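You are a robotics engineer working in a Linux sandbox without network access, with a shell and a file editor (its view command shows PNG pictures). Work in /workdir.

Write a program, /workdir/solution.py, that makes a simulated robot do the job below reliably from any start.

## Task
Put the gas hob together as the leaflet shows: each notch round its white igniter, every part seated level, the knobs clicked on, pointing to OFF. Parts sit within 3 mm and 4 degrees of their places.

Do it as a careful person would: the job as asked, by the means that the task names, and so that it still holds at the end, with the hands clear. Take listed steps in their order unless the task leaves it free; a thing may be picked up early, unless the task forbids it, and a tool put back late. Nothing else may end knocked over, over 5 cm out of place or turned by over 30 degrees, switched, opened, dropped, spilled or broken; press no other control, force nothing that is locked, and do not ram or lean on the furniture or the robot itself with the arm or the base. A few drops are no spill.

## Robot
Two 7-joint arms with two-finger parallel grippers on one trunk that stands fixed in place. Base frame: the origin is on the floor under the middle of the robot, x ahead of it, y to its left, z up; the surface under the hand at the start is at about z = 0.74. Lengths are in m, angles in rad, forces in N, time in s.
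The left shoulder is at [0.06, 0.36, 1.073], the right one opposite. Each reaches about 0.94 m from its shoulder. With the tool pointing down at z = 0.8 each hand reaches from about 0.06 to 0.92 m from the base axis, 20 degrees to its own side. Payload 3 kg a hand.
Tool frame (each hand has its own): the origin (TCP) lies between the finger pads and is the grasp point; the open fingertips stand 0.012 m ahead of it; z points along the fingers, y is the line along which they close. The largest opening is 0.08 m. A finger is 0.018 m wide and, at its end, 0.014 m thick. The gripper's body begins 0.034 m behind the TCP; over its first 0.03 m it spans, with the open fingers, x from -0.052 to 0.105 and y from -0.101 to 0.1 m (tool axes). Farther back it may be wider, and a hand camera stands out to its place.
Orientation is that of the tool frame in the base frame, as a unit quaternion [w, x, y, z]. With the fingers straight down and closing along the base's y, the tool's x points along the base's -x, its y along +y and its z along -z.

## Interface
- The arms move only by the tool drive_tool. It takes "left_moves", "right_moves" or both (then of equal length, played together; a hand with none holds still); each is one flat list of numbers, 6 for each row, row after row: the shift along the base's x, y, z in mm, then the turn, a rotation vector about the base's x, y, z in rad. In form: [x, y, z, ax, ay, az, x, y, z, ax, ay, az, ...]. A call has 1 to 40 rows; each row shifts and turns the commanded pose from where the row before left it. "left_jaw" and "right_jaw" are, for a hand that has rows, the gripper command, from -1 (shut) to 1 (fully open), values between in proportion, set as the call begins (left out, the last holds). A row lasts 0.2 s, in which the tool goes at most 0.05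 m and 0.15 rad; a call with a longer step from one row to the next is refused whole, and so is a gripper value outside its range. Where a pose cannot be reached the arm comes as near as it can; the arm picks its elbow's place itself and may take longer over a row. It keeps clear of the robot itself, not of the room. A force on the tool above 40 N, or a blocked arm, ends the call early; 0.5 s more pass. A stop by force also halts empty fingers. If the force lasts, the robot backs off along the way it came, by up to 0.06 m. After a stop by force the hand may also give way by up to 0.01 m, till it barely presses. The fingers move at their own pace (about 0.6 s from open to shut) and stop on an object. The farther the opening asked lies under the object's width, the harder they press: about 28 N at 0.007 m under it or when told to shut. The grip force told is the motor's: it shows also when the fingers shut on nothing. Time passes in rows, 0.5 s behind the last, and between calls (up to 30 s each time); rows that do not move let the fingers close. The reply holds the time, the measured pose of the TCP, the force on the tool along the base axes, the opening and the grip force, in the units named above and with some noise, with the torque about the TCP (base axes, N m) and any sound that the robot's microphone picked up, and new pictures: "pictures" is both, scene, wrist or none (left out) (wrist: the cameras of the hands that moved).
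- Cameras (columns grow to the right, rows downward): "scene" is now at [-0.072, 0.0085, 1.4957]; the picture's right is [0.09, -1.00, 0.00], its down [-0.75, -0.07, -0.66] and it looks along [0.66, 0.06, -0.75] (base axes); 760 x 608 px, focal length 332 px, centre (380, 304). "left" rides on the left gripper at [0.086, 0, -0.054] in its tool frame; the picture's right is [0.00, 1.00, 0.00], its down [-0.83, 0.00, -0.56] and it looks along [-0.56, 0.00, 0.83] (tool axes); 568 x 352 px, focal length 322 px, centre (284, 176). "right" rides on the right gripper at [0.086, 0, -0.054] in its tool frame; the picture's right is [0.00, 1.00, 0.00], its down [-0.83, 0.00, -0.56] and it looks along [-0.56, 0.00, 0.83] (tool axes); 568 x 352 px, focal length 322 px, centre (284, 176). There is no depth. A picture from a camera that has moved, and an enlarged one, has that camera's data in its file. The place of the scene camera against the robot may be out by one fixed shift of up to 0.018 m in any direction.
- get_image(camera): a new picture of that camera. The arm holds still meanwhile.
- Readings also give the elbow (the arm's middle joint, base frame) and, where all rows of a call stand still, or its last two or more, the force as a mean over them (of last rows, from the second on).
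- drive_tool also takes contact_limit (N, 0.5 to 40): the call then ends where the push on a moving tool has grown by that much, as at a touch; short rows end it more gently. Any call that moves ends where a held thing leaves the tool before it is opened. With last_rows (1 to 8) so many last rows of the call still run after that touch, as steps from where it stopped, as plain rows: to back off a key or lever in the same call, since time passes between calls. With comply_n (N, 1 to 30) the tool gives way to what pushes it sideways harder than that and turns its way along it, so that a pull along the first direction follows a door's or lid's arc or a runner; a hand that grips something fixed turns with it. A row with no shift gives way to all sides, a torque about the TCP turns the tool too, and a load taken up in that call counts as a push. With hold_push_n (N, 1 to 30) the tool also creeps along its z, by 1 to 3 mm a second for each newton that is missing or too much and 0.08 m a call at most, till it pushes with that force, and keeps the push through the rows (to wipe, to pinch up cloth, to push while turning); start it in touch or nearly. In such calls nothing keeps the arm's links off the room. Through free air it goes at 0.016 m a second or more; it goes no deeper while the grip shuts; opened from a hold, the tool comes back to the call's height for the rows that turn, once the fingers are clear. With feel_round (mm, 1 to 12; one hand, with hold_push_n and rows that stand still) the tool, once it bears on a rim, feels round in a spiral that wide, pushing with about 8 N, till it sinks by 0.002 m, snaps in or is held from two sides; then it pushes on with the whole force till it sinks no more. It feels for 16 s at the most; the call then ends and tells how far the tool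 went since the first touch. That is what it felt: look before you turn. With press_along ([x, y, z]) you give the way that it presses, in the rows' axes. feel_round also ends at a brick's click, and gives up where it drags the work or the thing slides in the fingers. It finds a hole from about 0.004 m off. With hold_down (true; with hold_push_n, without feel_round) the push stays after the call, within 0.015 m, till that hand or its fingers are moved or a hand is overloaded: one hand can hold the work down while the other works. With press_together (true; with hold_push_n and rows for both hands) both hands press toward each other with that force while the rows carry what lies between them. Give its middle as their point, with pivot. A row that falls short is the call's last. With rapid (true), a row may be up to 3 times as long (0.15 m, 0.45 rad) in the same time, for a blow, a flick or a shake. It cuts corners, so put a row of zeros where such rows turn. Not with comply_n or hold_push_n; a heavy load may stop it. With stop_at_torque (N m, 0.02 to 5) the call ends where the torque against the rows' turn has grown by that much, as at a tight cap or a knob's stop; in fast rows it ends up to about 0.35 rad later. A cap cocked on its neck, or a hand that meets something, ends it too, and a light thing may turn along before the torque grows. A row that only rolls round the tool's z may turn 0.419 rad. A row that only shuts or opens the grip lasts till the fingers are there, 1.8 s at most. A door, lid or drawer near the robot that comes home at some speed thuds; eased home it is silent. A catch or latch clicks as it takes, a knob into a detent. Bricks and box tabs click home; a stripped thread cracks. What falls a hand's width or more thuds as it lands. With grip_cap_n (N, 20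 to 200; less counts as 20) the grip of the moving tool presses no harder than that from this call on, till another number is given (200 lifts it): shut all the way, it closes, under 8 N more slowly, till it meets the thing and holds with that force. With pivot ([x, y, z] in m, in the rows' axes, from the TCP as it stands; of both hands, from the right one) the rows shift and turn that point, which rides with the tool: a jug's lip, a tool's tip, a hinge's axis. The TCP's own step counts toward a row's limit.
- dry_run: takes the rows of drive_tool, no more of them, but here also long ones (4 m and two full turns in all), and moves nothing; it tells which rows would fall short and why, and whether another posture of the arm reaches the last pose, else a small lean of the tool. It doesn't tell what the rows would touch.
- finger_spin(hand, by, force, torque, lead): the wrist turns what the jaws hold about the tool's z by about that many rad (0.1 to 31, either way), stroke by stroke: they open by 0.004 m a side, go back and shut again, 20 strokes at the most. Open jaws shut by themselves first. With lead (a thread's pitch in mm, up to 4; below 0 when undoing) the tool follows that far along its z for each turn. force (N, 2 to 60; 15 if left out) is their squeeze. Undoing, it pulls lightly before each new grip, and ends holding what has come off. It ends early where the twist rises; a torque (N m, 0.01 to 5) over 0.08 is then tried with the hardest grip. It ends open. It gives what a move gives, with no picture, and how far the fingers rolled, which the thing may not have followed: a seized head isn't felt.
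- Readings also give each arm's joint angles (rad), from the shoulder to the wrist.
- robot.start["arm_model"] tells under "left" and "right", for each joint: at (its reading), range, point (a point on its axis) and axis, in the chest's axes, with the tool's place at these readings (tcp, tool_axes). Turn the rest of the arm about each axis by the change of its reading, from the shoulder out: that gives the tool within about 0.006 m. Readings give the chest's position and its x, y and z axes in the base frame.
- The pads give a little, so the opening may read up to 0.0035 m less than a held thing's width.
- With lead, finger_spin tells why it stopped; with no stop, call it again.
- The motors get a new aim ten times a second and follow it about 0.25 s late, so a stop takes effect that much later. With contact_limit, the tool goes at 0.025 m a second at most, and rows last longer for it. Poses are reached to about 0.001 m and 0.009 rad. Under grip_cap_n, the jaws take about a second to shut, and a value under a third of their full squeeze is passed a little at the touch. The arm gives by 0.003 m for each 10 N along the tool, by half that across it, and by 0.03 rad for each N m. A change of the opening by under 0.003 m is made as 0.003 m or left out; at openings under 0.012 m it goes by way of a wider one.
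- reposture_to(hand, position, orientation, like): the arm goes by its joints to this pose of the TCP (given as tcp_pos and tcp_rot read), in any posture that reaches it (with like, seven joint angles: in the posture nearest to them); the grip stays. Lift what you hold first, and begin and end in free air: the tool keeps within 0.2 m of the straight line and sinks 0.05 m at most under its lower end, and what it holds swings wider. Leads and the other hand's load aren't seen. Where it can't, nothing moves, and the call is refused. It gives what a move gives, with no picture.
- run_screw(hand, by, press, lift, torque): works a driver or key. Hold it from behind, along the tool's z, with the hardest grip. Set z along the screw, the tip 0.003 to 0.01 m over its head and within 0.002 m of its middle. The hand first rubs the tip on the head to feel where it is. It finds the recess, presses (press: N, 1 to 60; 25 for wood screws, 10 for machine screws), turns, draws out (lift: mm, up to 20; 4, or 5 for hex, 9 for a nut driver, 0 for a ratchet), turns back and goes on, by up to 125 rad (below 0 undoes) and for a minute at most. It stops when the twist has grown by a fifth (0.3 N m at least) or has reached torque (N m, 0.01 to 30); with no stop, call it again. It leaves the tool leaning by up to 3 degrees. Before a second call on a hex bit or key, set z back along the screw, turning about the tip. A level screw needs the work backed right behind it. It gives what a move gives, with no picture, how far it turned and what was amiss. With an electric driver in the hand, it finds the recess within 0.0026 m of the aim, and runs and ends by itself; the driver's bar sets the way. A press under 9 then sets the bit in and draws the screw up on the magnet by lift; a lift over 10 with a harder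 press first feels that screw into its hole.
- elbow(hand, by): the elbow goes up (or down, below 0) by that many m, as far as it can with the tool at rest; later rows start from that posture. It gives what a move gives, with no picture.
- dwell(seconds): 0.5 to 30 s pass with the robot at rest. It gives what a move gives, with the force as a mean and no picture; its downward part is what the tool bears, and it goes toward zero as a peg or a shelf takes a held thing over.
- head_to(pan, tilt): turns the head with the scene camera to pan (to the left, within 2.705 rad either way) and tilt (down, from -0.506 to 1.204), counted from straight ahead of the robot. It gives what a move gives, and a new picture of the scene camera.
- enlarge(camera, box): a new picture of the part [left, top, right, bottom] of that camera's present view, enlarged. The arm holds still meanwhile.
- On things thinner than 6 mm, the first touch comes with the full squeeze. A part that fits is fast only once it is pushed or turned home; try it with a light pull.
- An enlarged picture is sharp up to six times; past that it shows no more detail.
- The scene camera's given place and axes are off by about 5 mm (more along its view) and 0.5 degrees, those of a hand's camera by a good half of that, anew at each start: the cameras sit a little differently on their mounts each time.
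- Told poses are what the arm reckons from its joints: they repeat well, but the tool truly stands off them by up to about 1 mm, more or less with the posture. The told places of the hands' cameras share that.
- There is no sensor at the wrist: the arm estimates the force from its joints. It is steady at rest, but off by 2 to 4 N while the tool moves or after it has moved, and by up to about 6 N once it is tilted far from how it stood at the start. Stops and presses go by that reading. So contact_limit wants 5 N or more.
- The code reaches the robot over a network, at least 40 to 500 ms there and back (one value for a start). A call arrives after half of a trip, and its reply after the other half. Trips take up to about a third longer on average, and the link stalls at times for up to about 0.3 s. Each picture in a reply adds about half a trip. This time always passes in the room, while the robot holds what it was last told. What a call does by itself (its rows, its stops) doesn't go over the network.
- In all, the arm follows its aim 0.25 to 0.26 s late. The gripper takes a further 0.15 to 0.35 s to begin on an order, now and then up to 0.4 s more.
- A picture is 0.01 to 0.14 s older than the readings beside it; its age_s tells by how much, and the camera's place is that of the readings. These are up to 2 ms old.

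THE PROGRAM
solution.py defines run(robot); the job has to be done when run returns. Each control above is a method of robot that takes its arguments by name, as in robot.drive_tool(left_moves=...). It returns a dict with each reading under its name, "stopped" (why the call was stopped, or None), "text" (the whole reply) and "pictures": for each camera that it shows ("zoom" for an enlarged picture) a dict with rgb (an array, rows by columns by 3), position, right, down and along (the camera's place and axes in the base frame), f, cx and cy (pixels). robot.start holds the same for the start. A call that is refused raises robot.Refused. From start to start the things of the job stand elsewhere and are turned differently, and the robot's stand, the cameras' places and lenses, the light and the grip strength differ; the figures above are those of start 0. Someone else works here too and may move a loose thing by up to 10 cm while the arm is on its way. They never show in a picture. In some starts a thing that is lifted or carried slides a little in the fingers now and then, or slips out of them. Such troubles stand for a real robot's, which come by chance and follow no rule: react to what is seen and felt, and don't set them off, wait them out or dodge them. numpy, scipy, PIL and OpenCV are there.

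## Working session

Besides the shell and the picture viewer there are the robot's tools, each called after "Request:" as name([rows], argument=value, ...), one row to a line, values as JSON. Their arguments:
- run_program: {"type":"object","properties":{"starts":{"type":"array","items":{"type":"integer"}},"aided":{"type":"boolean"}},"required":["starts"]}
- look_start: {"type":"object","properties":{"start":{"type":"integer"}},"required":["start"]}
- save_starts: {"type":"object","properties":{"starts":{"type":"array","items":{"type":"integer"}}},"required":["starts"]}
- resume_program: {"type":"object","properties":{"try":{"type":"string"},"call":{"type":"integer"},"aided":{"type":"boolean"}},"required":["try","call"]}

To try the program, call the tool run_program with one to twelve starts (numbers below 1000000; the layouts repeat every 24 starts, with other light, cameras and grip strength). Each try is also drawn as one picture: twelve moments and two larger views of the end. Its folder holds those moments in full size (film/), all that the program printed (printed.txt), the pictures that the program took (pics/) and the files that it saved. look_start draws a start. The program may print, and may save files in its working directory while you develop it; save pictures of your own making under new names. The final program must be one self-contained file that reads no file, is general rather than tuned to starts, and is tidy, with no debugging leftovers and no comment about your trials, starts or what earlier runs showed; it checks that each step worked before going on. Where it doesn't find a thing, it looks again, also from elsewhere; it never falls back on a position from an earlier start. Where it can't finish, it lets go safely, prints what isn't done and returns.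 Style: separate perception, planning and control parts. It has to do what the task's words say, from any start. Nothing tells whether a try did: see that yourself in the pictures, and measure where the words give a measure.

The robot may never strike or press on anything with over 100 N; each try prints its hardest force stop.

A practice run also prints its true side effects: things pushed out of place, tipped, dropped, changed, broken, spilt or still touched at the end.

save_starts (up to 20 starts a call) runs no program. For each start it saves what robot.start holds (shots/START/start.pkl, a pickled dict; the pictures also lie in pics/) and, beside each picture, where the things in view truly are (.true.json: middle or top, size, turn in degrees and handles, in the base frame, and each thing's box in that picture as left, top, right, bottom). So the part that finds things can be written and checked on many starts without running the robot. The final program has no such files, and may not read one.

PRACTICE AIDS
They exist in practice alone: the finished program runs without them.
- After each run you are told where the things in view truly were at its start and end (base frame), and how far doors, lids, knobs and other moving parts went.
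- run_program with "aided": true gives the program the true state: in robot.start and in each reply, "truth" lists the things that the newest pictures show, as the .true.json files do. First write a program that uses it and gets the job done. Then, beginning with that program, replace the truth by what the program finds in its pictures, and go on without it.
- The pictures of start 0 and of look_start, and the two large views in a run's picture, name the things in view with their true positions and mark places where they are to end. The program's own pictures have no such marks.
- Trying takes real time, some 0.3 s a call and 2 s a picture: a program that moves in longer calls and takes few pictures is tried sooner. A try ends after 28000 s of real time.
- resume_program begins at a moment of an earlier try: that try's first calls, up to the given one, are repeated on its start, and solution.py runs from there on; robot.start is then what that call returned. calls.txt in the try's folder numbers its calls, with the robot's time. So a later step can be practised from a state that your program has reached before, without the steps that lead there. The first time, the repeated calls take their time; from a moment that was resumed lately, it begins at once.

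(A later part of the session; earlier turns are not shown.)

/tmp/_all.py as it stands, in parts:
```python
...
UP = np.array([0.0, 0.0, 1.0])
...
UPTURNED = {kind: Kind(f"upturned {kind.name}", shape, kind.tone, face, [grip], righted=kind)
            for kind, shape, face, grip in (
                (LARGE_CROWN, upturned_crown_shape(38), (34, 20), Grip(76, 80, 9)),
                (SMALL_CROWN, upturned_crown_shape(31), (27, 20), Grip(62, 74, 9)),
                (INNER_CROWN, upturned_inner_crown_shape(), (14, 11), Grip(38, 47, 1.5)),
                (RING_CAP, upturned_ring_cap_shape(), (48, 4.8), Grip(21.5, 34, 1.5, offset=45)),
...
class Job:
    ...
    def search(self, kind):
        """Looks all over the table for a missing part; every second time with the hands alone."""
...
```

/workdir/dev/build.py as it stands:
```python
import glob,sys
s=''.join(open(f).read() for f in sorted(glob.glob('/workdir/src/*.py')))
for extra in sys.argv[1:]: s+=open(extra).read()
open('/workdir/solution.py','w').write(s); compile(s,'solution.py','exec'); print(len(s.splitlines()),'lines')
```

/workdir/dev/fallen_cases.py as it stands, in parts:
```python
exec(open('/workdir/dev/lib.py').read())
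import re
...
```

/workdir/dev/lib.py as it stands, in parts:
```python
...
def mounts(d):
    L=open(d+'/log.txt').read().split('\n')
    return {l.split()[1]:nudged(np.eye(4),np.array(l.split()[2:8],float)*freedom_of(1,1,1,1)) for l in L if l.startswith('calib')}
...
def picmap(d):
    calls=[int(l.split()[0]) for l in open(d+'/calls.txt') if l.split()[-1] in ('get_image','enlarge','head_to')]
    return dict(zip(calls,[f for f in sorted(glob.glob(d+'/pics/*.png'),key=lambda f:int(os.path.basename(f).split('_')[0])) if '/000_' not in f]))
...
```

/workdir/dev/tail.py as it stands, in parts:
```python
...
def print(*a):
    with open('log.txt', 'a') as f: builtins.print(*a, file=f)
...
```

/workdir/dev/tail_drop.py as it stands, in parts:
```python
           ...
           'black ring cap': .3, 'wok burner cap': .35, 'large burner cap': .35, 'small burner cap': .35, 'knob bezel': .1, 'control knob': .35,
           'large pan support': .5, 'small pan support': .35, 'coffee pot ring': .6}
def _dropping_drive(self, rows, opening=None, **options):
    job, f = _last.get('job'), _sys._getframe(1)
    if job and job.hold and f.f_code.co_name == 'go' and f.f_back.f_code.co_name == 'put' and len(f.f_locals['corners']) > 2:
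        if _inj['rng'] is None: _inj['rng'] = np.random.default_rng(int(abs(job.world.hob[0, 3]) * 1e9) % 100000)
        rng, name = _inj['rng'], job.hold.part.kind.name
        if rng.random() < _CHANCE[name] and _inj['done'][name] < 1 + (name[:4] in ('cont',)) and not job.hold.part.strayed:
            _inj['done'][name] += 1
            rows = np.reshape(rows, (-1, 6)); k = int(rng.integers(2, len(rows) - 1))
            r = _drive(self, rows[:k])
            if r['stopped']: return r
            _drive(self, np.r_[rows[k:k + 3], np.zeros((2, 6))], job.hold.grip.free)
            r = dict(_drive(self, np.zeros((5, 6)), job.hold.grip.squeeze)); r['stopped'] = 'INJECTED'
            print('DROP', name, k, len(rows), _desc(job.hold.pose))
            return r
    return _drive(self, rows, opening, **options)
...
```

```bash
while [ ! -f /tmp/bash_jobs.1000/c428fb03a9cc/rc ]; do sleep 5; done; cd /workdir; cat > dev/fallen_cmp.py <<'EOF'
import re,sys,numpy as np
B={l[:16]:l for l in open('/tmp/base.txt')}; qs=[]
for l in open(sys.argv[1]):
    m=re.search(r' q(\S+) (none|UP|)\s*(?:(-?\d+) (-?\d+) (\d+) t(\d+))?.*was (UPTURNED |none)?(?:(\S+) (\S+) (\S+))?',l)
    q=max(map(float,m[1].split('/'))); qs.append(q)
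    same=m[3] and m[8] and m[7]!='none' and np.hypot(float(m[3])-float(m[8]),float(m[4])-float(m[9]))<7 and bool(m[2])==bool(m[7])
    if not same or q<0.5: print(l.strip()[:150], '| base', B.get(l[:16],' '*36+'-')[36:72])
print(np.histogram(qs,[0,.3,.38,.45,.5,.55,.6,.7,1])); print(max(int(re.search(r'\[(\d+)s',l)[1]) for l in open(sys.argv[1])))
EOF
python3 dev/fallen_cmp.py /tmp/new.txt
```

```text
028_start32  444 control knob       q0.54/0.37 527 -398 750 t0        err None truth None was 531.8 -309.2 739.8 y-18.2 t0 [13s] | base q0.54/0.43 527 -398 750 t0        er
028_start33  427 control knob       q0.29/0.22 none                   err None truth None was 593.8 -234.0 740.7 y-24.7 t0 [14s] | base q0.21/0.16 none                   er
028_start33  470 control knob       q0.28/0.15 none                   err None truth None was 495.0 -241.7 740.3 y20.1 t0. [14s] | base q0.32/0.26 none                   er
028_start33  584 small pan support  q0.53 675 -119 809 t33       err None truth None was 674.2 -104.0 785.6 y3.0 t32. [50s] | base q0.53 675 -119 809 t33       err Non
028_start35  413 control knob       q0.30/0.26 none                   err None truth None was 538.1 -340.4 740.5 y14.7 t0. [13s] | base q0.29/0.27 none                   er
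028_start36  125 small burner crown q0.43/0.37 646 -358 749 t0        err None truth None was 646.3 -357.6 739.5 y-4.2 t0. [19s] | base q0.43/0.32 646 -358 749 t0        er
028_start36  352 small burner cap   q0.73/0.67 UP 629 -53 745 t0      err None truth None was 628.7 -52.5 735.8 y-0.1 t0.1 [18s] | base q0.73/0.67 UP 629 -53 745 t0      er
028_start36  398 small burner cap   q0.73/0.70 UP 461 70 785 t0       err None truth None was 460.6 69.7 775.8 y-0.0 t0.1 [19s] | base q0.73/0.70 UP 461 70 785 t0       er
028_start36  452 small burner cap   q0.76/0.70 UP 589 101 785 t0      err None truth None was 589.5 100.8 775.9 y-0.0 t0.1 [19s] | base q0.76/0.70 UP 589 101 785 t0      er
028_start36  516 small burner cap   q0.74/0.69 UP 470 119 785 t0      err None truth None was 470.2 119.5 775.9 y0.0 t0.1 [18s] | base q0.74/0.69 UP 470 119 785 t0      er
028_start37  187 brass inner crown  q0.55/0.69 UP 602 118 789 t0      err None truth None was 601.7 117.6 771.9 y0.0 t0.1 [22s] | base q0.55/0.69 UP 602 118 789 t0      er
028_start37  583 brass inner crown  q0.57/0.71 UP 611 308 789 t0      err None truth None was 610.6 308.4 772.0 y0.0 t0.0 [22s] | base q0.57/0.71 UP 611 308 789 t0      er
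028_start38  240 large burner cap   q0.66/0.62 UP 758 -117 746 t0     err None truth None was 757.9 -117.0 735.5 y-0.0 t0. [19s] | base q0.66/0.62 UP 758 -117 746 t0     er
028_start38  317 large burner cap   q0.76/0.71 UP 699 10 785 t0       err None truth None was 699.4 10.1 775.4 y-0.0 t0.2 [19s] | base q0.76/0.71 UP 699 10 785 t0       er
028_start38  366 large burner cap   q0.75/0.70 UP 699 10 785 t0       err None truth None was 699.5 9.5 775.3 y0.0 t0.2 [19s] | base q0.74/0.70 UP 699 10 785 t0       er
028_start38  412 large burner cap   q0.79/0.73 UP 680 60 785 t0       err None truth None was 680.3 59.8 775.7 y0.0 t0.0 [18s] | base q0.79/0.73 UP 680 60 785 t0       er
028_start38  464 large burner cap   q0.73/0.67 UP 750 -40 785 t0      err None truth None was 750.2 -40.4 775.1 y0.0 t0.1 [19s] | base q0.73/0.67 UP 750 -40 785 t0      er
028_start38  503 large burner cap   q0.76/0.70 UP 671 10 785 t0       err None truth None was 671.2 9.9 775.4 y0.0 t0.1 [18s] | base q0.76/0.70 UP 671 10 785 t0       er
028_start38  557 large burner cap   q0.78/0.73 UP 690 39 785 t0       err None truth None was 689.8 39.2 775.4 y0.0 t0.1 [20s] | base q0.78/0.72 UP 690 39 785 t0       er
028_start38  601 large burner cap   q0.77/0.72 UP 770 118 785 t0      err None truth None was 770.4 118.2 775.7 y-0.0 t0.1 [19s] | base q0.77/0.72 UP 770 118 785 t0      er
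028_start38  646 large burner cap   q0.76/0.71 UP 690 20 785 t0       err None truth None was 690.0 19.5 775.4 y-0.0 t0.1 [20s] | base q0.76/0.71 UP 690 20 785 t0       er
028_start39   64 wok burner base    q0.45 668 119 800 t2         err None truth None was 669.1 118.1 788.4 y9.5 t3.9 [12s] | base q0.45 668 119 800 t2         err Non
031_start2   71 small burner crown q0.26/0.49 UP 550 -30 789 t0      err 1.0 truth 550 -31 790 t180 was UPTURNED 550.4 -30.3 779.1 y [20s] | base 0.26/0.49 UP 550 -30 789 t0      err
031_start2  221 small burner crown q0.44/0.28 550 -28 789 t0         err 0.7 truth 550 -28 790 t0 was 550.1 -28.2 779.1 y-56.6 t0. [21s] | base 0.44/0.33 550 -28 789 t0         err
031_start3  165 wok burner base    q0.48 632 -293 752 t0        err 0.9 truth 631 -294 752 t0 was 631.8 -293.6 739.6 y22.7 t0. [14s] | base 0.48 632 -293 752 t0        err 0.9 
031_start4  559 control knob       q0.58/0.38 491 -293 752 t0        err 664.9 truth 470 370 800 t0 was 422.5 -364.8 740.1 y87.7 t0. [14s] | base 0.58/0.38 491 -293 752 t0        err
031_start7  484 control knob       q0.48/0.35 548 38 792 t0          err None truth None was 548.6 37.8 780.7 y-60.7 t0.0 [15s] | base -
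035_start40  106 large burner crown q0.49/0.34 661 -278 750 t0        err 1.2 truth 660 -278 750 t0 was 661.1 -277.8 739.4 y-16.9 t0 [26s] | base -
035_start40  144 small burner crown q0.49/0.27 525 -14 792 t0         err 1.2 truth 524 -15 792 t0 was 525.0 -14.0 781.6 y10.9 t0.2 [23s] | base -
035_start40  401 control knob       q0.53/0.39 521 -371 751 t0        err 119.2 truth 429 -446 752 t0 was 431.5 -448.1 735.5 y-1.7 t0. [14s] | base -
035_start40  437 control knob       q0.40/0.20 500 -237 754 t0        err 510.4 truth 470 270 800 t0 was 501.1 -237.8 739.3 y34.1 t0. [13s] | base -
035_start40  516 large pan support  q0.66 667 272 819 t17        err 8.3 truth 666 264 820 t16 was 666.1 264.5 793.1 y20.3 t16. [50s] | base -
035_start40  606 coffee pot ring    q0.52 516 84 812 t41         err 4.0 truth 512 84 812 t41 was none [10s] | base -
035_start42  417 control knob       q0.22/0.24 none                   err None truth None was 501.4 -181.6 740.4 y-11.3 t0 [15s] | base -
035_start42  555 small pan support  q0.48 777 151 825 t19        err 9.8 truth 767 153 826 t19 was 767.7 153.7 798.8 y3.3 t19.4 [49s] | base -
035_start43  518 small pan support  q0.54 746 56 837 t17         err 8.5 truth 738 58 838 t17 was 738.3 58.3 811.1 y15.8 t16.7 [54s] | base -
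035_start44  512 coffee pot ring    q0.57 519 18 841 t0          err 0.9 truth 520 18 841 t0 was none [11s] | base -
(array([ 3,  1,  3,  7, 25, 37, 59, 43]), array([0.  , 0.3 , 0.38, 0.45, 0.5 , 0.55, 0.6 , 0.7 , 1.  ]))
74
```

```bash
cd /workdir && sed -e "s/k = int(rng.integers(2, len(rows) - 1))/k = int(rng.integers(max(2, len(rows) - 10), len(rows) - 1))/" -e "s/'coffee pot ring': .6/'coffee pot ring': 1/" -e "s/name\[:4\] in ('cont',)/name[:4] in ('cont', 'coff')/" -e "s/ and not job.hold.part.strayed:/ and (name[:4] == 'coff' or not job.hold.part.strayed):/" dev/tail_drop.py > dev/tail_drop2.py && diff dev/tail_drop.py dev/tail_drop2.py | grep '^>' | cut -c1-200; rm -rf dev/src_036; cp -r src dev/src_036; python3 dev/build.py dev/tail.py dev/tail_drop2.py
```

```text
>            'large pan support': .5, 'small pan support': .35, 'coffee pot ring': 1}
>         if rng.random() < _CHANCE[name] and _inj['done'][name] < 1 + (name[:4] in ('cont', 'coff')) and (name[:4] == 'coff' or not job.hold.part.strayed):
>             rows = np.reshape(rows, (-1, 6)); k = int(rng.integers(max(2, len(rows) - 10), len(rows) - 1))
2169 lines
```

Request:
run_program(starts=[48,50,52,54,56,58,60,62], aided=true)

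```text
start 48: the program ran to its end; ended at 1794 s after 842 calls; force stops 0; side effects: none; picture: runs/036_start48/film.png
truly, at the start (base frame, m): wok burner base middle [0.664, -0.23, 0.752], turned -58.0 degrees; brass flame ring middle [0.781, 0.656, 0.748], turned -101.0 degrees; black ring cap middle [0.636, 0.69, 0.745], turned -100.0 degrees; brass inner crown middle [0.474, -0.2, 0.749], turned -64.0 degrees; wok burner cap middle [0.502, -0.269, 0.746], turned -93.0 degrees; large burner crown middle [0.64, -0.365, 0.75], turned -128.0 degrees; large burner cap middle [0.764, -0.434, 0.746], turned -95.0 degrees; small burner crown middle [0.615, -0.474, 0.75], turned -120.0 degrees; small burner cap middle [0.901, -0.4, 0.746], turned -93.0 degrees; knob bezel middle [0.416, -0.306, 0.744], turned -108.0 degrees; knob bezel middle [0.429, -0.408, 0.744], turned -94.0 degrees; knob bezel middle [0.434, -0.491, 0.744], turned -108.0 degrees; large pan support middle [0.518, 0.449, 0.768], turned -84.0 degrees; small pan support middle [0.844, 0.451, 0.768], turned -69.0 degrees; small pan support middle [0.909, -0.244, 0.768], turned -78.0 degrees; coffee pot ring middle [0.483, 0.642, 0.746], turned -89.0 degrees
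truly, at the end (base frame, m): wok burner base middle [0.704, 0.2, 0.794], turned -92.0 degrees; brass flame ring middle [0.704, 0.199, 0.802], turned -77.0 degrees; black ring cap middle [0.705, 0.2, 0.809], turned -166.0 degrees; brass inner crown middle [0.704, 0.2, 0.807], turned -11.0 degrees; wok burner cap middle [0.705, 0.199, 0.817], turned -54.0 degrees; large burner crown middle [0.726, -0.015, 0.792], turned -91.0 degrees; large burner cap middle [0.726, -0.016, 0.802], turned 179.0 degrees; small burner crown middle [0.525, -0.015, 0.792], turned -90.0 degrees; small burner cap middle [0.525, -0.015, 0.802], turned 98.0 degrees; knob bezel middle [0.469, 0.199, 0.784], turned -62.0 degrees; knob bezel middle [0.47, 0.131, 0.784], turned -74.0 degrees; knob bezel middle [0.469, 0.269, 0.784], turned -105.0 degrees; large pan support middle [0.706, 0.2, 0.808], turned 180.0 degrees; small pan support middle [0.725, -0.016, 0.808], turned 180.0 degrees; small pan support middle [0.525, -0.015, 0.808], turned -1.0 degrees; coffee pot ring middle [0.525, -0.014, 0.835], turned 89.0 degrees

start 50: the program ran to its end; ended at 1422 s after 703 calls; force stops 0; side effects: none; picture: runs/036_start50/film.png
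truly, at the start (base frame, m): wok burner base middle [0.667, -0.18, 0.752], turned -66.0 degrees; brass flame ring middle [0.835, 0.728, 0.748], turned -97.0 degrees; black ring cap middle [0.699, 0.71, 0.745], turned -89.0 degrees; brass inner crown middle [0.441, -0.117, 0.749], turned -89.0 degrees; wok burner cap middle [0.535, -0.142, 0.746], turned -99.0 degrees; large burner crown middle [0.69, -0.315, 0.75], turned -128.0 degrees; large burner cap middle [0.816, -0.397, 0.746], turned -101.0 degrees; small burner crown middle [0.672, -0.453, 0.75], turned -151.0 degrees; small burner cap middle [0.911, -0.374, 0.746], turned -81.0 degrees; knob bezel middle [0.444, -0.177, 0.744], turned -93.0 degrees; knob bezel middle [0.457, -0.255, 0.744], turned -125.0 degrees; knob bezel middle [0.491, -0.365, 0.744], turned -100.0 degrees; large pan support middle [0.593, 0.499, 0.768], turned -86.0 degrees; small pan support middle [0.865, 0.503, 0.768], turned -80.0 degrees; small pan support middle [0.905, -0.205, 0.768], turned -105.0 degrees; coffee pot ring middle [0.514, 0.704, 0.746], turned -112.0 degrees
truly, at the end (base frame, m): wok burner base middle [0.754, 0.25, 0.794], turned -92.0 degrees; brass flame ring middle [0.756, 0.249, 0.802], turned 23.0 degrees; black ring cap middle [0.757, 0.249, 0.809], turned -67.0 degrees; brass inner crown middle [0.755, 0.25, 0.807], turned -2.0 degrees; wok burner cap middle [0.755, 0.25, 0.817], turned -13.0 degrees; large burner crown middle [0.775, 0.036, 0.792], turned -89.0 degrees; large burner cap middle [0.775, 0.035, 0.802], turned -29.0 degrees; small burner crown middle [0.574, 0.035, 0.792], turned -90.0 degrees; small burner cap middle [0.574, 0.035, 0.802], turned 141.0 degrees; knob bezel middle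 [0.519, 0.251, 0.784], turned -92.0 degrees; knob bezel middle [0.52, 0.32, 0.784], turned -126.0 degrees; knob bezel middle [0.52, 0.179, 0.784], turned -60.0 degrees; large pan support middle [0.756, 0.25, 0.808], turned -90.0 degrees; small pan support middle [0.776, 0.035, 0.808], turned 180.0 degrees; small pan support middle [0.576, 0.035, 0.808], turned 0.0 degrees; coffee pot ring middle [0.575, 0.036, 0.835], turned 90.0 degrees

start 52: the program ran to its end; ended at 1000 s after 511 calls; force stops 0; side effects: none; picture: runs/036_start52/film.png
truly, at the start (base frame, m): wok burner base middle [0.624, -0.131, 0.752], turned -69.0 degrees; brass flame ring middle [0.854, 0.75, 0.748], turned -102.0 degrees; black ring cap middle [0.646, 0.787, 0.745], turned -85.0 degrees; brass inner crown middle [0.43, -0.07, 0.749], turned -109.0 degrees; wok burner cap middle [0.466, -0.155, 0.746], turned -65.0 degrees; large burner crown middle [0.64, -0.265, 0.75], turned -128.0 degrees; large burner cap middle [0.764, -0.325, 0.746], turned -94.0 degrees; small burner crown middle [0.639, -0.402, 0.75], turned -123.0 degrees; small burner cap middle [0.883, -0.34, 0.746], turned -84.0 degrees; knob bezel middle [0.414, -0.24, 0.744], turned -76.0 degrees; knob bezel middle [0.416, -0.312, 0.744], turned -85.0 degrees; knob bezel middle [0.438, -0.422, 0.744], turned -74.0 degrees; large pan support middle [0.52, 0.572, 0.768], turned -90.0 degrees; small pan support middle [0.792, 0.553, 0.768], turned -105.0 degrees; small pan support middle [0.834, -0.139, 0.768], turned -87.0 degrees; coffee pot ring middle [0.44, 0.772, 0.746], turned -80.0 degrees
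truly, at the end (base frame, m): wok burner base middle [0.705, 0.3, 0.794], turned -90.0 degrees; brass flame ring middle [0.854, 0.75, 0.748], turned -102.0 degrees; black ring cap middle [0.646, 0.787, 0.745], turned -85.0 degrees; brass inner crown middle [0.43, -0.07, 0.749], turned -109.0 degrees; wok burner cap middle [0.466, -0.155, 0.746], turned -65.0 degrees; large burner crown middle [0.718, -0.032, 0.779], turned -160.0 degrees; large burner cap middle [0.764, -0.325, 0.746], turned -94.0 degrees; small burner crown middle [0.639, -0.402, 0.75], turned -123.0 degrees; small burner cap middle [0.883, -0.34, 0.746], turned -84.0 degrees; knob bezel middle [0.414, -0.24, 0.744], turned -76.0 degrees; knob bezel middle [0.416, -0.312, 0.744], turned -85.0 degrees; knob bezel middle [0.438, -0.422, 0.744], turned -74.0 degrees; large pan support middle [0.52, 0.572, 0.768], turned -90.0 degrees; small pan support middle [0.792, 0.553, 0.768], turned -105.0 degrees; small pan support middle [0.834, -0.139, 0.768], turned -87.0 degrees; coffee pot ring middle [0.44, 0.772, 0.746], turned -80.0 degrees

start 54: the program ran to its end; ended at 1597 s after 788 calls; force stops 0; side effects: none; picture: runs/036_start54/film.png
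truly, at the start (base frame, m): wok burner base middle [0.668, -0.186, 0.752], turned -79.0 degrees; brass flame ring middle [0.866, 0.697, 0.748], turned -119.0 degrees; black ring cap middle [0.666, 0.726, 0.745], turned -109.0 degrees; brass inner crown middle [0.55, -0.116, 0.749], turned -97.0 degrees; wok burner cap middle [0.497, -0.208, 0.746], turned -112.0 degrees; large burner crown middle [0.69, -0.315, 0.75], turned -128.0 degrees; large burner cap middle [0.809, -0.384, 0.746], turned -95.0 degrees; small burner crown middle [0.673, -0.454, 0.75], turned -136.0 degrees; small burner cap middle [0.905, -0.398, 0.746], turned -111.0 degrees; knob bezel middle [0.472, -0.293, 0.744], turned -104.0 degrees; knob bezel middle [0.507, -0.361, 0.744], turned -90.0 degrees; knob bezel middle [0.491, -0.472, 0.744], turned -68.0 degrees; large pan support middle [0.581, 0.494, 0.768], turned -87.0 degrees; small pan support middle [0.877, 0.504, 0.768], turned -101.0 degrees; small pan support middle [0.889, -0.201, 0.768], turned -100.0 degrees; coffee pot ring middle [0.469, 0.715, 0.746], turned -90.0 degrees
truly, at the end (base frame, m): wok burner base middle [0.754, 0.251, 0.794], turned -91.0 degrees; brass flame ring middle [0.754, 0.25, 0.802], turned -9.0 degrees; black ring cap middle [0.755, 0.25, 0.809], turned -40.0 degrees; brass inner crown middle [0.755, 0.251, 0.807], turned -37.0 degrees; wok burner cap middle [0.755, 0.251, 0.817], turned -86.0 degrees; large burner crown middle [0.775, 0.034, 0.792], turned -90.0 degrees; large burner cap middle [0.775, 0.033, 0.802], turned -137.0 degrees; small burner crown middle [0.574, 0.035, 0.792], turned -90.0 degrees; small burner cap middle [0.575, 0.034, 0.802], turned -28.0 degrees; knob bezel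 middle [0.519, 0.32, 0.784], turned -74.0 degrees; knob bezel middle [0.52, 0.249, 0.784], turned -45.0 degrees; knob bezel middle [0.519, 0.179, 0.784], turned -23.0 degrees; large pan support middle [0.755, 0.25, 0.808], turned 180.0 degrees; small pan support middle [0.775, 0.034, 0.808], turned 180.0 degrees; small pan support middle [0.575, 0.034, 0.808], turned 0.0 degrees; coffee pot ring middle [0.575, 0.034, 0.835], turned -180.0 degrees

start 56: the program ran to its end; ended at 848 s after 460 calls; force stops 1, the hardest at 40 N; side effects: none; picture: runs/036_start56/film.png
truly, at the start (base frame, m): wok burner base middle [0.626, -0.128, 0.752], turned -69.0 degrees; brass flame ring middle [0.81, 0.737, 0.748], turned -105.0 degrees; black ring cap middle [0.635, 0.788, 0.745], turned -99.0 degrees; brass inner crown middle [0.498, -0.065, 0.749], turned -81.0 degrees; wok burner cap middle [0.422, -0.17, 0.746], turned -91.0 degrees; large burner crown middle [0.64, -0.265, 0.75], turned -128.0 degrees; large burner cap middle [0.759, -0.308, 0.746], turned -85.0 degrees; small burner crown middle [0.618, -0.388, 0.75], turned -91.0 degrees; small burner cap middle [0.862, -0.341, 0.746], turned -61.0 degrees; knob bezel middle [0.397, -0.231, 0.744], turned -84.0 degrees; knob bezel middle [0.435, -0.31, 0.744], turned -118.0 degrees; knob bezel middle [0.432, -0.403, 0.744], turned -78.0 degrees; large pan support middle [0.485, 0.554, 0.768], turned -95.0 degrees; small pan support middle [0.719, 0.563, 0.768], turned -90.0 degrees; small pan support middle [0.844, -0.136, 0.768], turned -82.0 degrees; coffee pot ring middle [0.42, 0.771, 0.746], turned -105.0 degrees
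truly, at the end (base frame, m): wok burner base middle [0.704, 0.3, 0.794], turned -90.0 degrees; brass flame ring middle [0.81, 0.737, 0.748], turned -105.0 degrees; black ring cap middle [0.635, 0.788, 0.745], turned -99.0 degrees; brass inner crown middle [0.498, -0.065, 0.749], turned -81.0 degrees; wok burner cap middle [0.422, -0.17, 0.746], turned -91.0 degrees; large burner crown middle [0.697, -0.034, 0.777], turned -117.0 degrees; large burner cap middle [0.759, -0.308, 0.746], turned -85.0 degrees; small burner crown middle [0.618, -0.388, 0.75], turned -91.0 degrees; small burner cap middle [0.862, -0.341, 0.746], turned -61.0 degrees; knob bezel middle [0.397, -0.231, 0.744], turned -84.0 degrees; knob bezel middle [0.435, -0.31, 0.744], turned -118.0 degrees; knob bezel middle [0.432, -0.403, 0.744], turned -78.0 degrees; large pan support middle [0.485, 0.554, 0.768], turned -95.0 degrees; small pan support middle [0.719, 0.563, 0.768], turned -90.0 degrees; small pan support middle [0.844, -0.136, 0.768], turned -82.0 degrees; coffee pot ring middle [0.42, 0.771, 0.746], turned -105.0 degrees

start 58: the program ran to its end; ended at 1469 s after 720 calls; force stops 0; side effects: none; picture: runs/036_start58/film.png
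truly, at the start (base frame, m): wok burner base middle [0.615, -0.129, 0.752], turned -57.0 degrees; brass flame ring middle [0.807, 0.763, 0.748], turned -85.0 degrees; black ring cap middle [0.596, 0.789, 0.745], turned -75.0 degrees; brass inner crown middle [0.444, -0.057, 0.749], turned -82.0 degrees; wok burner cap middle [0.481, -0.146, 0.746], turned -117.0 degrees; large burner crown middle [0.64, -0.265, 0.75], turned -128.0 degrees; large burner cap middle [0.76, -0.317, 0.746], turned -100.0 degrees; small burner crown middle [0.635, -0.384, 0.75], turned -115.0 degrees; small burner cap middle [0.86, -0.311, 0.746], turned -73.0 degrees; knob bezel middle [0.433, -0.241, 0.744], turned -102.0 degrees; knob bezel middle [0.42, -0.319, 0.744], turned -80.0 degrees; knob bezel middle [0.401, -0.405, 0.744], turned -93.0 degrees; large pan support middle [0.54, 0.546, 0.768], turned -90.0 degrees; small pan support middle [0.758, 0.559, 0.768], turned -90.0 degrees; small pan support middle [0.825, -0.15, 0.768], turned -108.0 degrees; coffee pot ring middle [0.427, 0.734, 0.746], turned -59.0 degrees
truly, at the end (base frame, m): wok burner base middle [0.705, 0.301, 0.794], turned -90.0 degrees; brass flame ring middle [0.705, 0.3, 0.802], turned 37.0 degrees; black ring cap middle [0.705, 0.3, 0.809], turned -113.0 degrees; brass inner crown middle [0.706, 0.301, 0.807], turned 27.0 degrees; wok burner cap middle [0.706, 0.301, 0.817], turned -91.0 degrees; large burner crown middle [0.724, 0.085, 0.792], turned -89.0 degrees; large burner cap middle [0.724, 0.086, 0.802], turned -152.0 degrees; small burner crown middle [0.525, 0.085, 0.792], turned -90.0 degrees; small burner cap middle [0.526, 0.084, 0.802], turned -50.0 degrees; knob bezel middle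 [0.47, 0.37, 0.784], turned -103.0 degrees; knob bezel middle [0.469, 0.301, 0.784], turned -75.0 degrees; knob bezel middle [0.469, 0.23, 0.784], turned -48.0 degrees; large pan support middle [0.706, 0.3, 0.808], turned 0.0 degrees; small pan support middle [0.725, 0.085, 0.808], turned 180.0 degrees; small pan support middle [0.526, 0.086, 0.808], turned -90.0 degrees; coffee pot ring middle [0.527, 0.084, 0.835], turned -90.0 degrees

start 60: the program ran to its end; ended at 1395 s after 718 calls; force stops 0; side effects: none; picture: runs/036_start60/film.png
truly, at the start (base frame, m): wok burner base middle [0.635, -0.125, 0.752], turned -77.0 degrees; brass flame ring middle [0.796, 0.747, 0.748], turned -97.0 degrees; black ring cap middle [0.643, 0.793, 0.745], turned -80.0 degrees; brass inner crown middle [0.429, -0.076, 0.749], turned -123.0 degrees; wok burner cap middle [0.442, -0.155, 0.746], turned -119.0 degrees; large burner crown middle [0.64, -0.265, 0.75], turned -128.0 degrees; large burner cap middle [0.744, -0.308, 0.746], turned -92.0 degrees; small burner crown middle [0.646, -0.384, 0.75], turned -105.0 degrees; small burner cap middle [0.891, -0.322, 0.746], turned -66.0 degrees; knob bezel middle [0.412, -0.246, 0.744], turned -94.0 degrees; knob bezel middle [0.43, -0.308, 0.744], turned -89.0 degrees; knob bezel middle [0.39, -0.412, 0.744], turned -90.0 degrees; large pan support middle [0.475, 0.557, 0.768], turned -94.0 degrees; small pan support middle [0.762, 0.564, 0.768], turned -84.0 degrees; small pan support middle [0.857, -0.157, 0.768], turned -80.0 degrees; coffee pot ring middle [0.506, 0.762, 0.746], turned -75.0 degrees
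truly, at the end (base frame, m): wok burner base middle [0.705, 0.301, 0.794], turned -90.0 degrees; brass flame ring middle [0.705, 0.301, 0.802], turned -9.0 degrees; black ring cap middle [0.704, 0.301, 0.809], turned -83.0 degrees; brass inner crown middle [0.705, 0.302, 0.807], turned -10.0 degrees; wok burner cap middle [0.706, 0.301, 0.817], turned -92.0 degrees; large burner crown middle [0.724, 0.085, 0.792], turned -90.0 degrees; large burner cap middle [0.724, 0.085, 0.802], turned 99.0 degrees; small burner crown middle [0.524, 0.085, 0.792], turned -90.0 degrees; small burner cap middle [0.524, 0.085, 0.802], turned -85.0 degrees; knob bezel middle [0.469, 0.37, 0.784], turned -74.0 degrees; knob bezel middle [0.47, 0.3, 0.784], turned -104.0 degrees; knob bezel middle [0.471, 0.229, 0.784], turned -60.0 degrees; large pan support middle [0.704, 0.3, 0.808], turned 0.0 degrees; small pan support middle [0.726, 0.085, 0.808], turned 180.0 degrees; small pan support middle [0.525, 0.085, 0.808], turned 0.0 degrees; coffee pot ring middle [0.524, 0.086, 0.835], turned -90.0 degrees

start 62: the program ran to its end; ended at 1340 s after 610 calls; force stops 1, the hardest at 40 N; side effects: none; picture: runs/036_start62/film.png
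truly, at the start (base frame, m): wok burner base middle [0.679, -0.185, 0.752], turned -71.0 degrees; brass flame ring middle [0.815, 0.712, 0.748], turned -77.0 degrees; black ring cap middle [0.66, 0.716, 0.745], turned -72.0 degrees; brass inner crown middle [0.466, -0.135, 0.749], turned -55.0 degrees; wok burner cap middle [0.552, -0.126, 0.746], turned -88.0 degrees; large burner crown middle [0.69, -0.315, 0.75], turned -128.0 degrees; large burner cap middle [0.799, -0.348, 0.746], turned -95.0 degrees; small burner crown middle [0.819, -0.439, 0.75], turned -98.0 degrees; small burner cap middle [0.924, -0.4, 0.746], turned -111.0 degrees; knob bezel middle [0.494, -0.221, 0.744], turned -111.0 degrees; knob bezel middle [0.487, -0.35, 0.744], turned -81.0 degrees; knob bezel middle [0.472, -0.428, 0.744], turned -77.0 degrees; large pan support middle [0.577, 0.51, 0.768], turned -87.0 degrees; small pan support middle [0.805, 0.497, 0.768], turned -75.0 degrees; small pan support middle [0.877, -0.194, 0.768], turned -95.0 degrees; coffee pot ring middle [0.479, 0.691, 0.746], turned -88.0 degrees
truly, at the end (base frame, m): wok burner base middle [0.754, 0.249, 0.794], turned -90.0 degrees; brass flame ring middle [0.754, 0.25, 0.802], turned -56.0 degrees; black ring cap middle [0.754, 0.25, 0.809], turned -75.0 degrees; brass inner crown middle [0.755, 0.249, 0.807], turned 4.0 degrees; wok burner cap middle [0.755, 0.25, 0.817], turned 15.0 degrees; large burner crown middle [0.775, 0.036, 0.792], turned -90.0 degrees; large burner cap middle [0.775, 0.035, 0.802], turned -71.0 degrees; small burner crown middle [0.574, 0.035, 0.792], turned -92.0 degrees; small burner cap middle [0.575, 0.035, 0.802], turned -83.0 degrees; knob bezel middle [0.519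, 0.32, 0.784], turned -111.0 degrees; knob bezel middle [0.519, 0.25, 0.784], turned -35.0 degrees; knob bezel middle [0.519, 0.179, 0.784], turned -31.0 degrees; large pan support middle [0.755, 0.25, 0.808], turned 180.0 degrees; small pan support middle [0.775, 0.035, 0.808], turned -180.0 degrees; small pan support middle [0.575, 0.034, 0.808], turned 0.0 degrees; coffee pot ring middle [0.575, 0.034, 0.835], turned -89.0 degrees
```

```bash
cd /workdir; for s in 52 56; do echo "=== $s"; n=$(grep -n 'DROP large burner crown' runs/036_start$s/log.txt | head -1 | cut -d: -f1); tail -n +$((n)) runs/036_start$s/log.txt | cut -c1-200 | head -22; done; for d in runs/036_start*; do echo "$d drops $(grep -c ^DROP $d/log.txt) setbacks $(grep -c ^Setback $d/log.txt) upt $(grep -c UPTURNED $d/log.txt) slips $(grep -c 'left the tool' $d/log.txt) $(grep ^END $d/log.txt)"; done; python3 - <<'EOF'
exec(open('/workdir/dev/lib.py').read())
import re
rows=[]
for d in ('runs/036_start52','runs/036_start56'):
    L=open(d+'/log.txt').read(); i=L.index('DROP large burner crown'); n=int(re.search(r'\[(\d+)\] find_lying',L[i:])[1])
    pm=picmap(d); ks=[k for k in pm if n-14<=k<=n]
    ims=[cv2.imread(pm[k]) for k in ks if 'scene' not in pm[k]][-3:]
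    rows.append(np.hstack([cv2.resize(im,(568,400)) if im.shape[0]>400 else cv2.copyMakeBorder(im,24,24,0,0,0) for im in ims]))
cv2.imwrite('/tmp/a.png',np.vstack(rows))
EOF
```

```text
=== 52
DROP large burner crown 13 22 705.1 2.6 812.5 y2.1 t0.6
Setback with the large burner crown: the right hand didn't arrive: INJECTED.
    [111] find_lying q0.32 (0.32 0.29) s0.76 NOTURN d 1.2 0.1 -0.8 -2.0 -6.9 0.0 | f-t 7.4 114.0 1.6 t63 z[0.727, 0.83]
  LYING large burner crown q0.32 gap -28.0 725.4 82.0 770.6 y11.1 t0.2
    [111] find_lying q0.17 (0.17 0.18) s0.67 d -1.6 1.3 -4.2 5.3 6.5 0.0 | f-t 64.3 -62.0 -31.3 t63 z[0.727, 0.83]
  LYING upturned large burner crown q0.17 gap -10.2 782.3 -94.0 737.7 y-0.0 t0.2
TRACE large burner crown 705.1 2.6 812.5 y2.1 t0.6 -> none
SEARCH large burner crown missing ['large burner crown']
Setback with the large burner crown: no large burner crown can be brought there.
SEARCH large burner crown missing ['large burner crown']
Setback with the large burner crown: no large burner crown can be brought there.
SEARCH large burner crown missing ['large burner crown']
Setback with the large burner crown: no large burner crown can be brought there.
SEARCH large burner crown missing ['large burner crown']
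Setback with the large burner crown: no large burner crown can be brought there.
SEARCH large burner crown missing ['large burner crown']
Setback with the large burner crown: no large burner crown can be brought there.
SEARCH large burner crown missing ['large burner crown']
Setback with the large burner crown: no large burner crown can be brought there.
SEARCH large burner crown missing ['large burner crown']
Setback with the large burner crown: no large burner crown can be brought there.
SEARCH large burner crown missing ['large burner crown']
=== 56
DROP large burner crown 13 22 704.2 4.0 812.2 y2.5 t0.3
Setback with the large burner crown: the right hand didn't arrive: INJECTED.
    [84] find_lying q0.26 (0.26 0.24) s0.76 NOTURN d 2.7 0.7 -1.4 2.9 -7.9 -0.0 | f-t 27.5 121.7 3.9 t57 z[0.732, 0.821]
  LYING large burner crown q0.26 gap -28.1 724.5 87.7 770.9 y10.4 t0.2
    [84] find_lying q0.28 (0.08 0.28) s0.74 d 0.1 -0.2 -0.2 -0.1 -0.8 -0.0 | f-t -4.2 9.1 0.5 t57 z[0.732, 0.821]
  LYING upturned large burner crown q0.28 gap -8.7 692.9 -17.3 771.0 y0.6 t49.3
TRACE large burner crown 704.2 4.0 812.2 y2.5 t0.3 -> none
SEARCH large burner crown missing ['large burner crown']
Setback with the large burner crown: no large burner crown can be brought there.
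SEARCH large burner crown missing ['large burner crown']
Setback with the large burner crown: no large burner crown can be brought there.
SEARCH large burner crown missing ['large burner crown']
Setback with the large burner crown: no large burner crown can be brought there.
SEARCH large burner crown missing ['large burner crown']
Setback with the large burner crown: no large burner crown can be brought there.
SEARCH large burner crown missing ['large burner crown']
Setback with the large burner crown: no large burner crown can be brought there.
SEARCH large burner crown missing ['large burner crown']
Setback with the large burner crown: no large burner crown can be brought there.
SEARCH large burner crown missing ['large burner crown']
Setback with the large burner crown: no large burner crown can be brought there.
SEARCH large burner crown missing ['large burner crown']
runs/036_start48 drops 10 setbacks 19 upt 0 slips 2 END cpu 346 mem 480
runs/036_start50 drops 6 setbacks 9 upt 0 slips 2 END cpu 241 mem 433
runs/036_start52 drops 2 setbacks 15 upt 0 slips 0 END cpu 219 mem 485
runs/036_start54 drops 12 setbacks 14 upt 0 slips 4 END cpu 402 mem 481
runs/036_start56 drops 1 setbacks 14 upt 0 slips 0 END cpu 182 mem 438
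runs/036_start58 drops 9 setbacks 10 upt 0 slips 2 END cpu 340 mem 436
runs/036_start60 drops 8 setbacks 10 upt 1 slips 0 END cpu 300 mem 437
runs/036_start62 drops 6 setbacks 7 upt 0 slips 0 END cpu 239 mem 485
```

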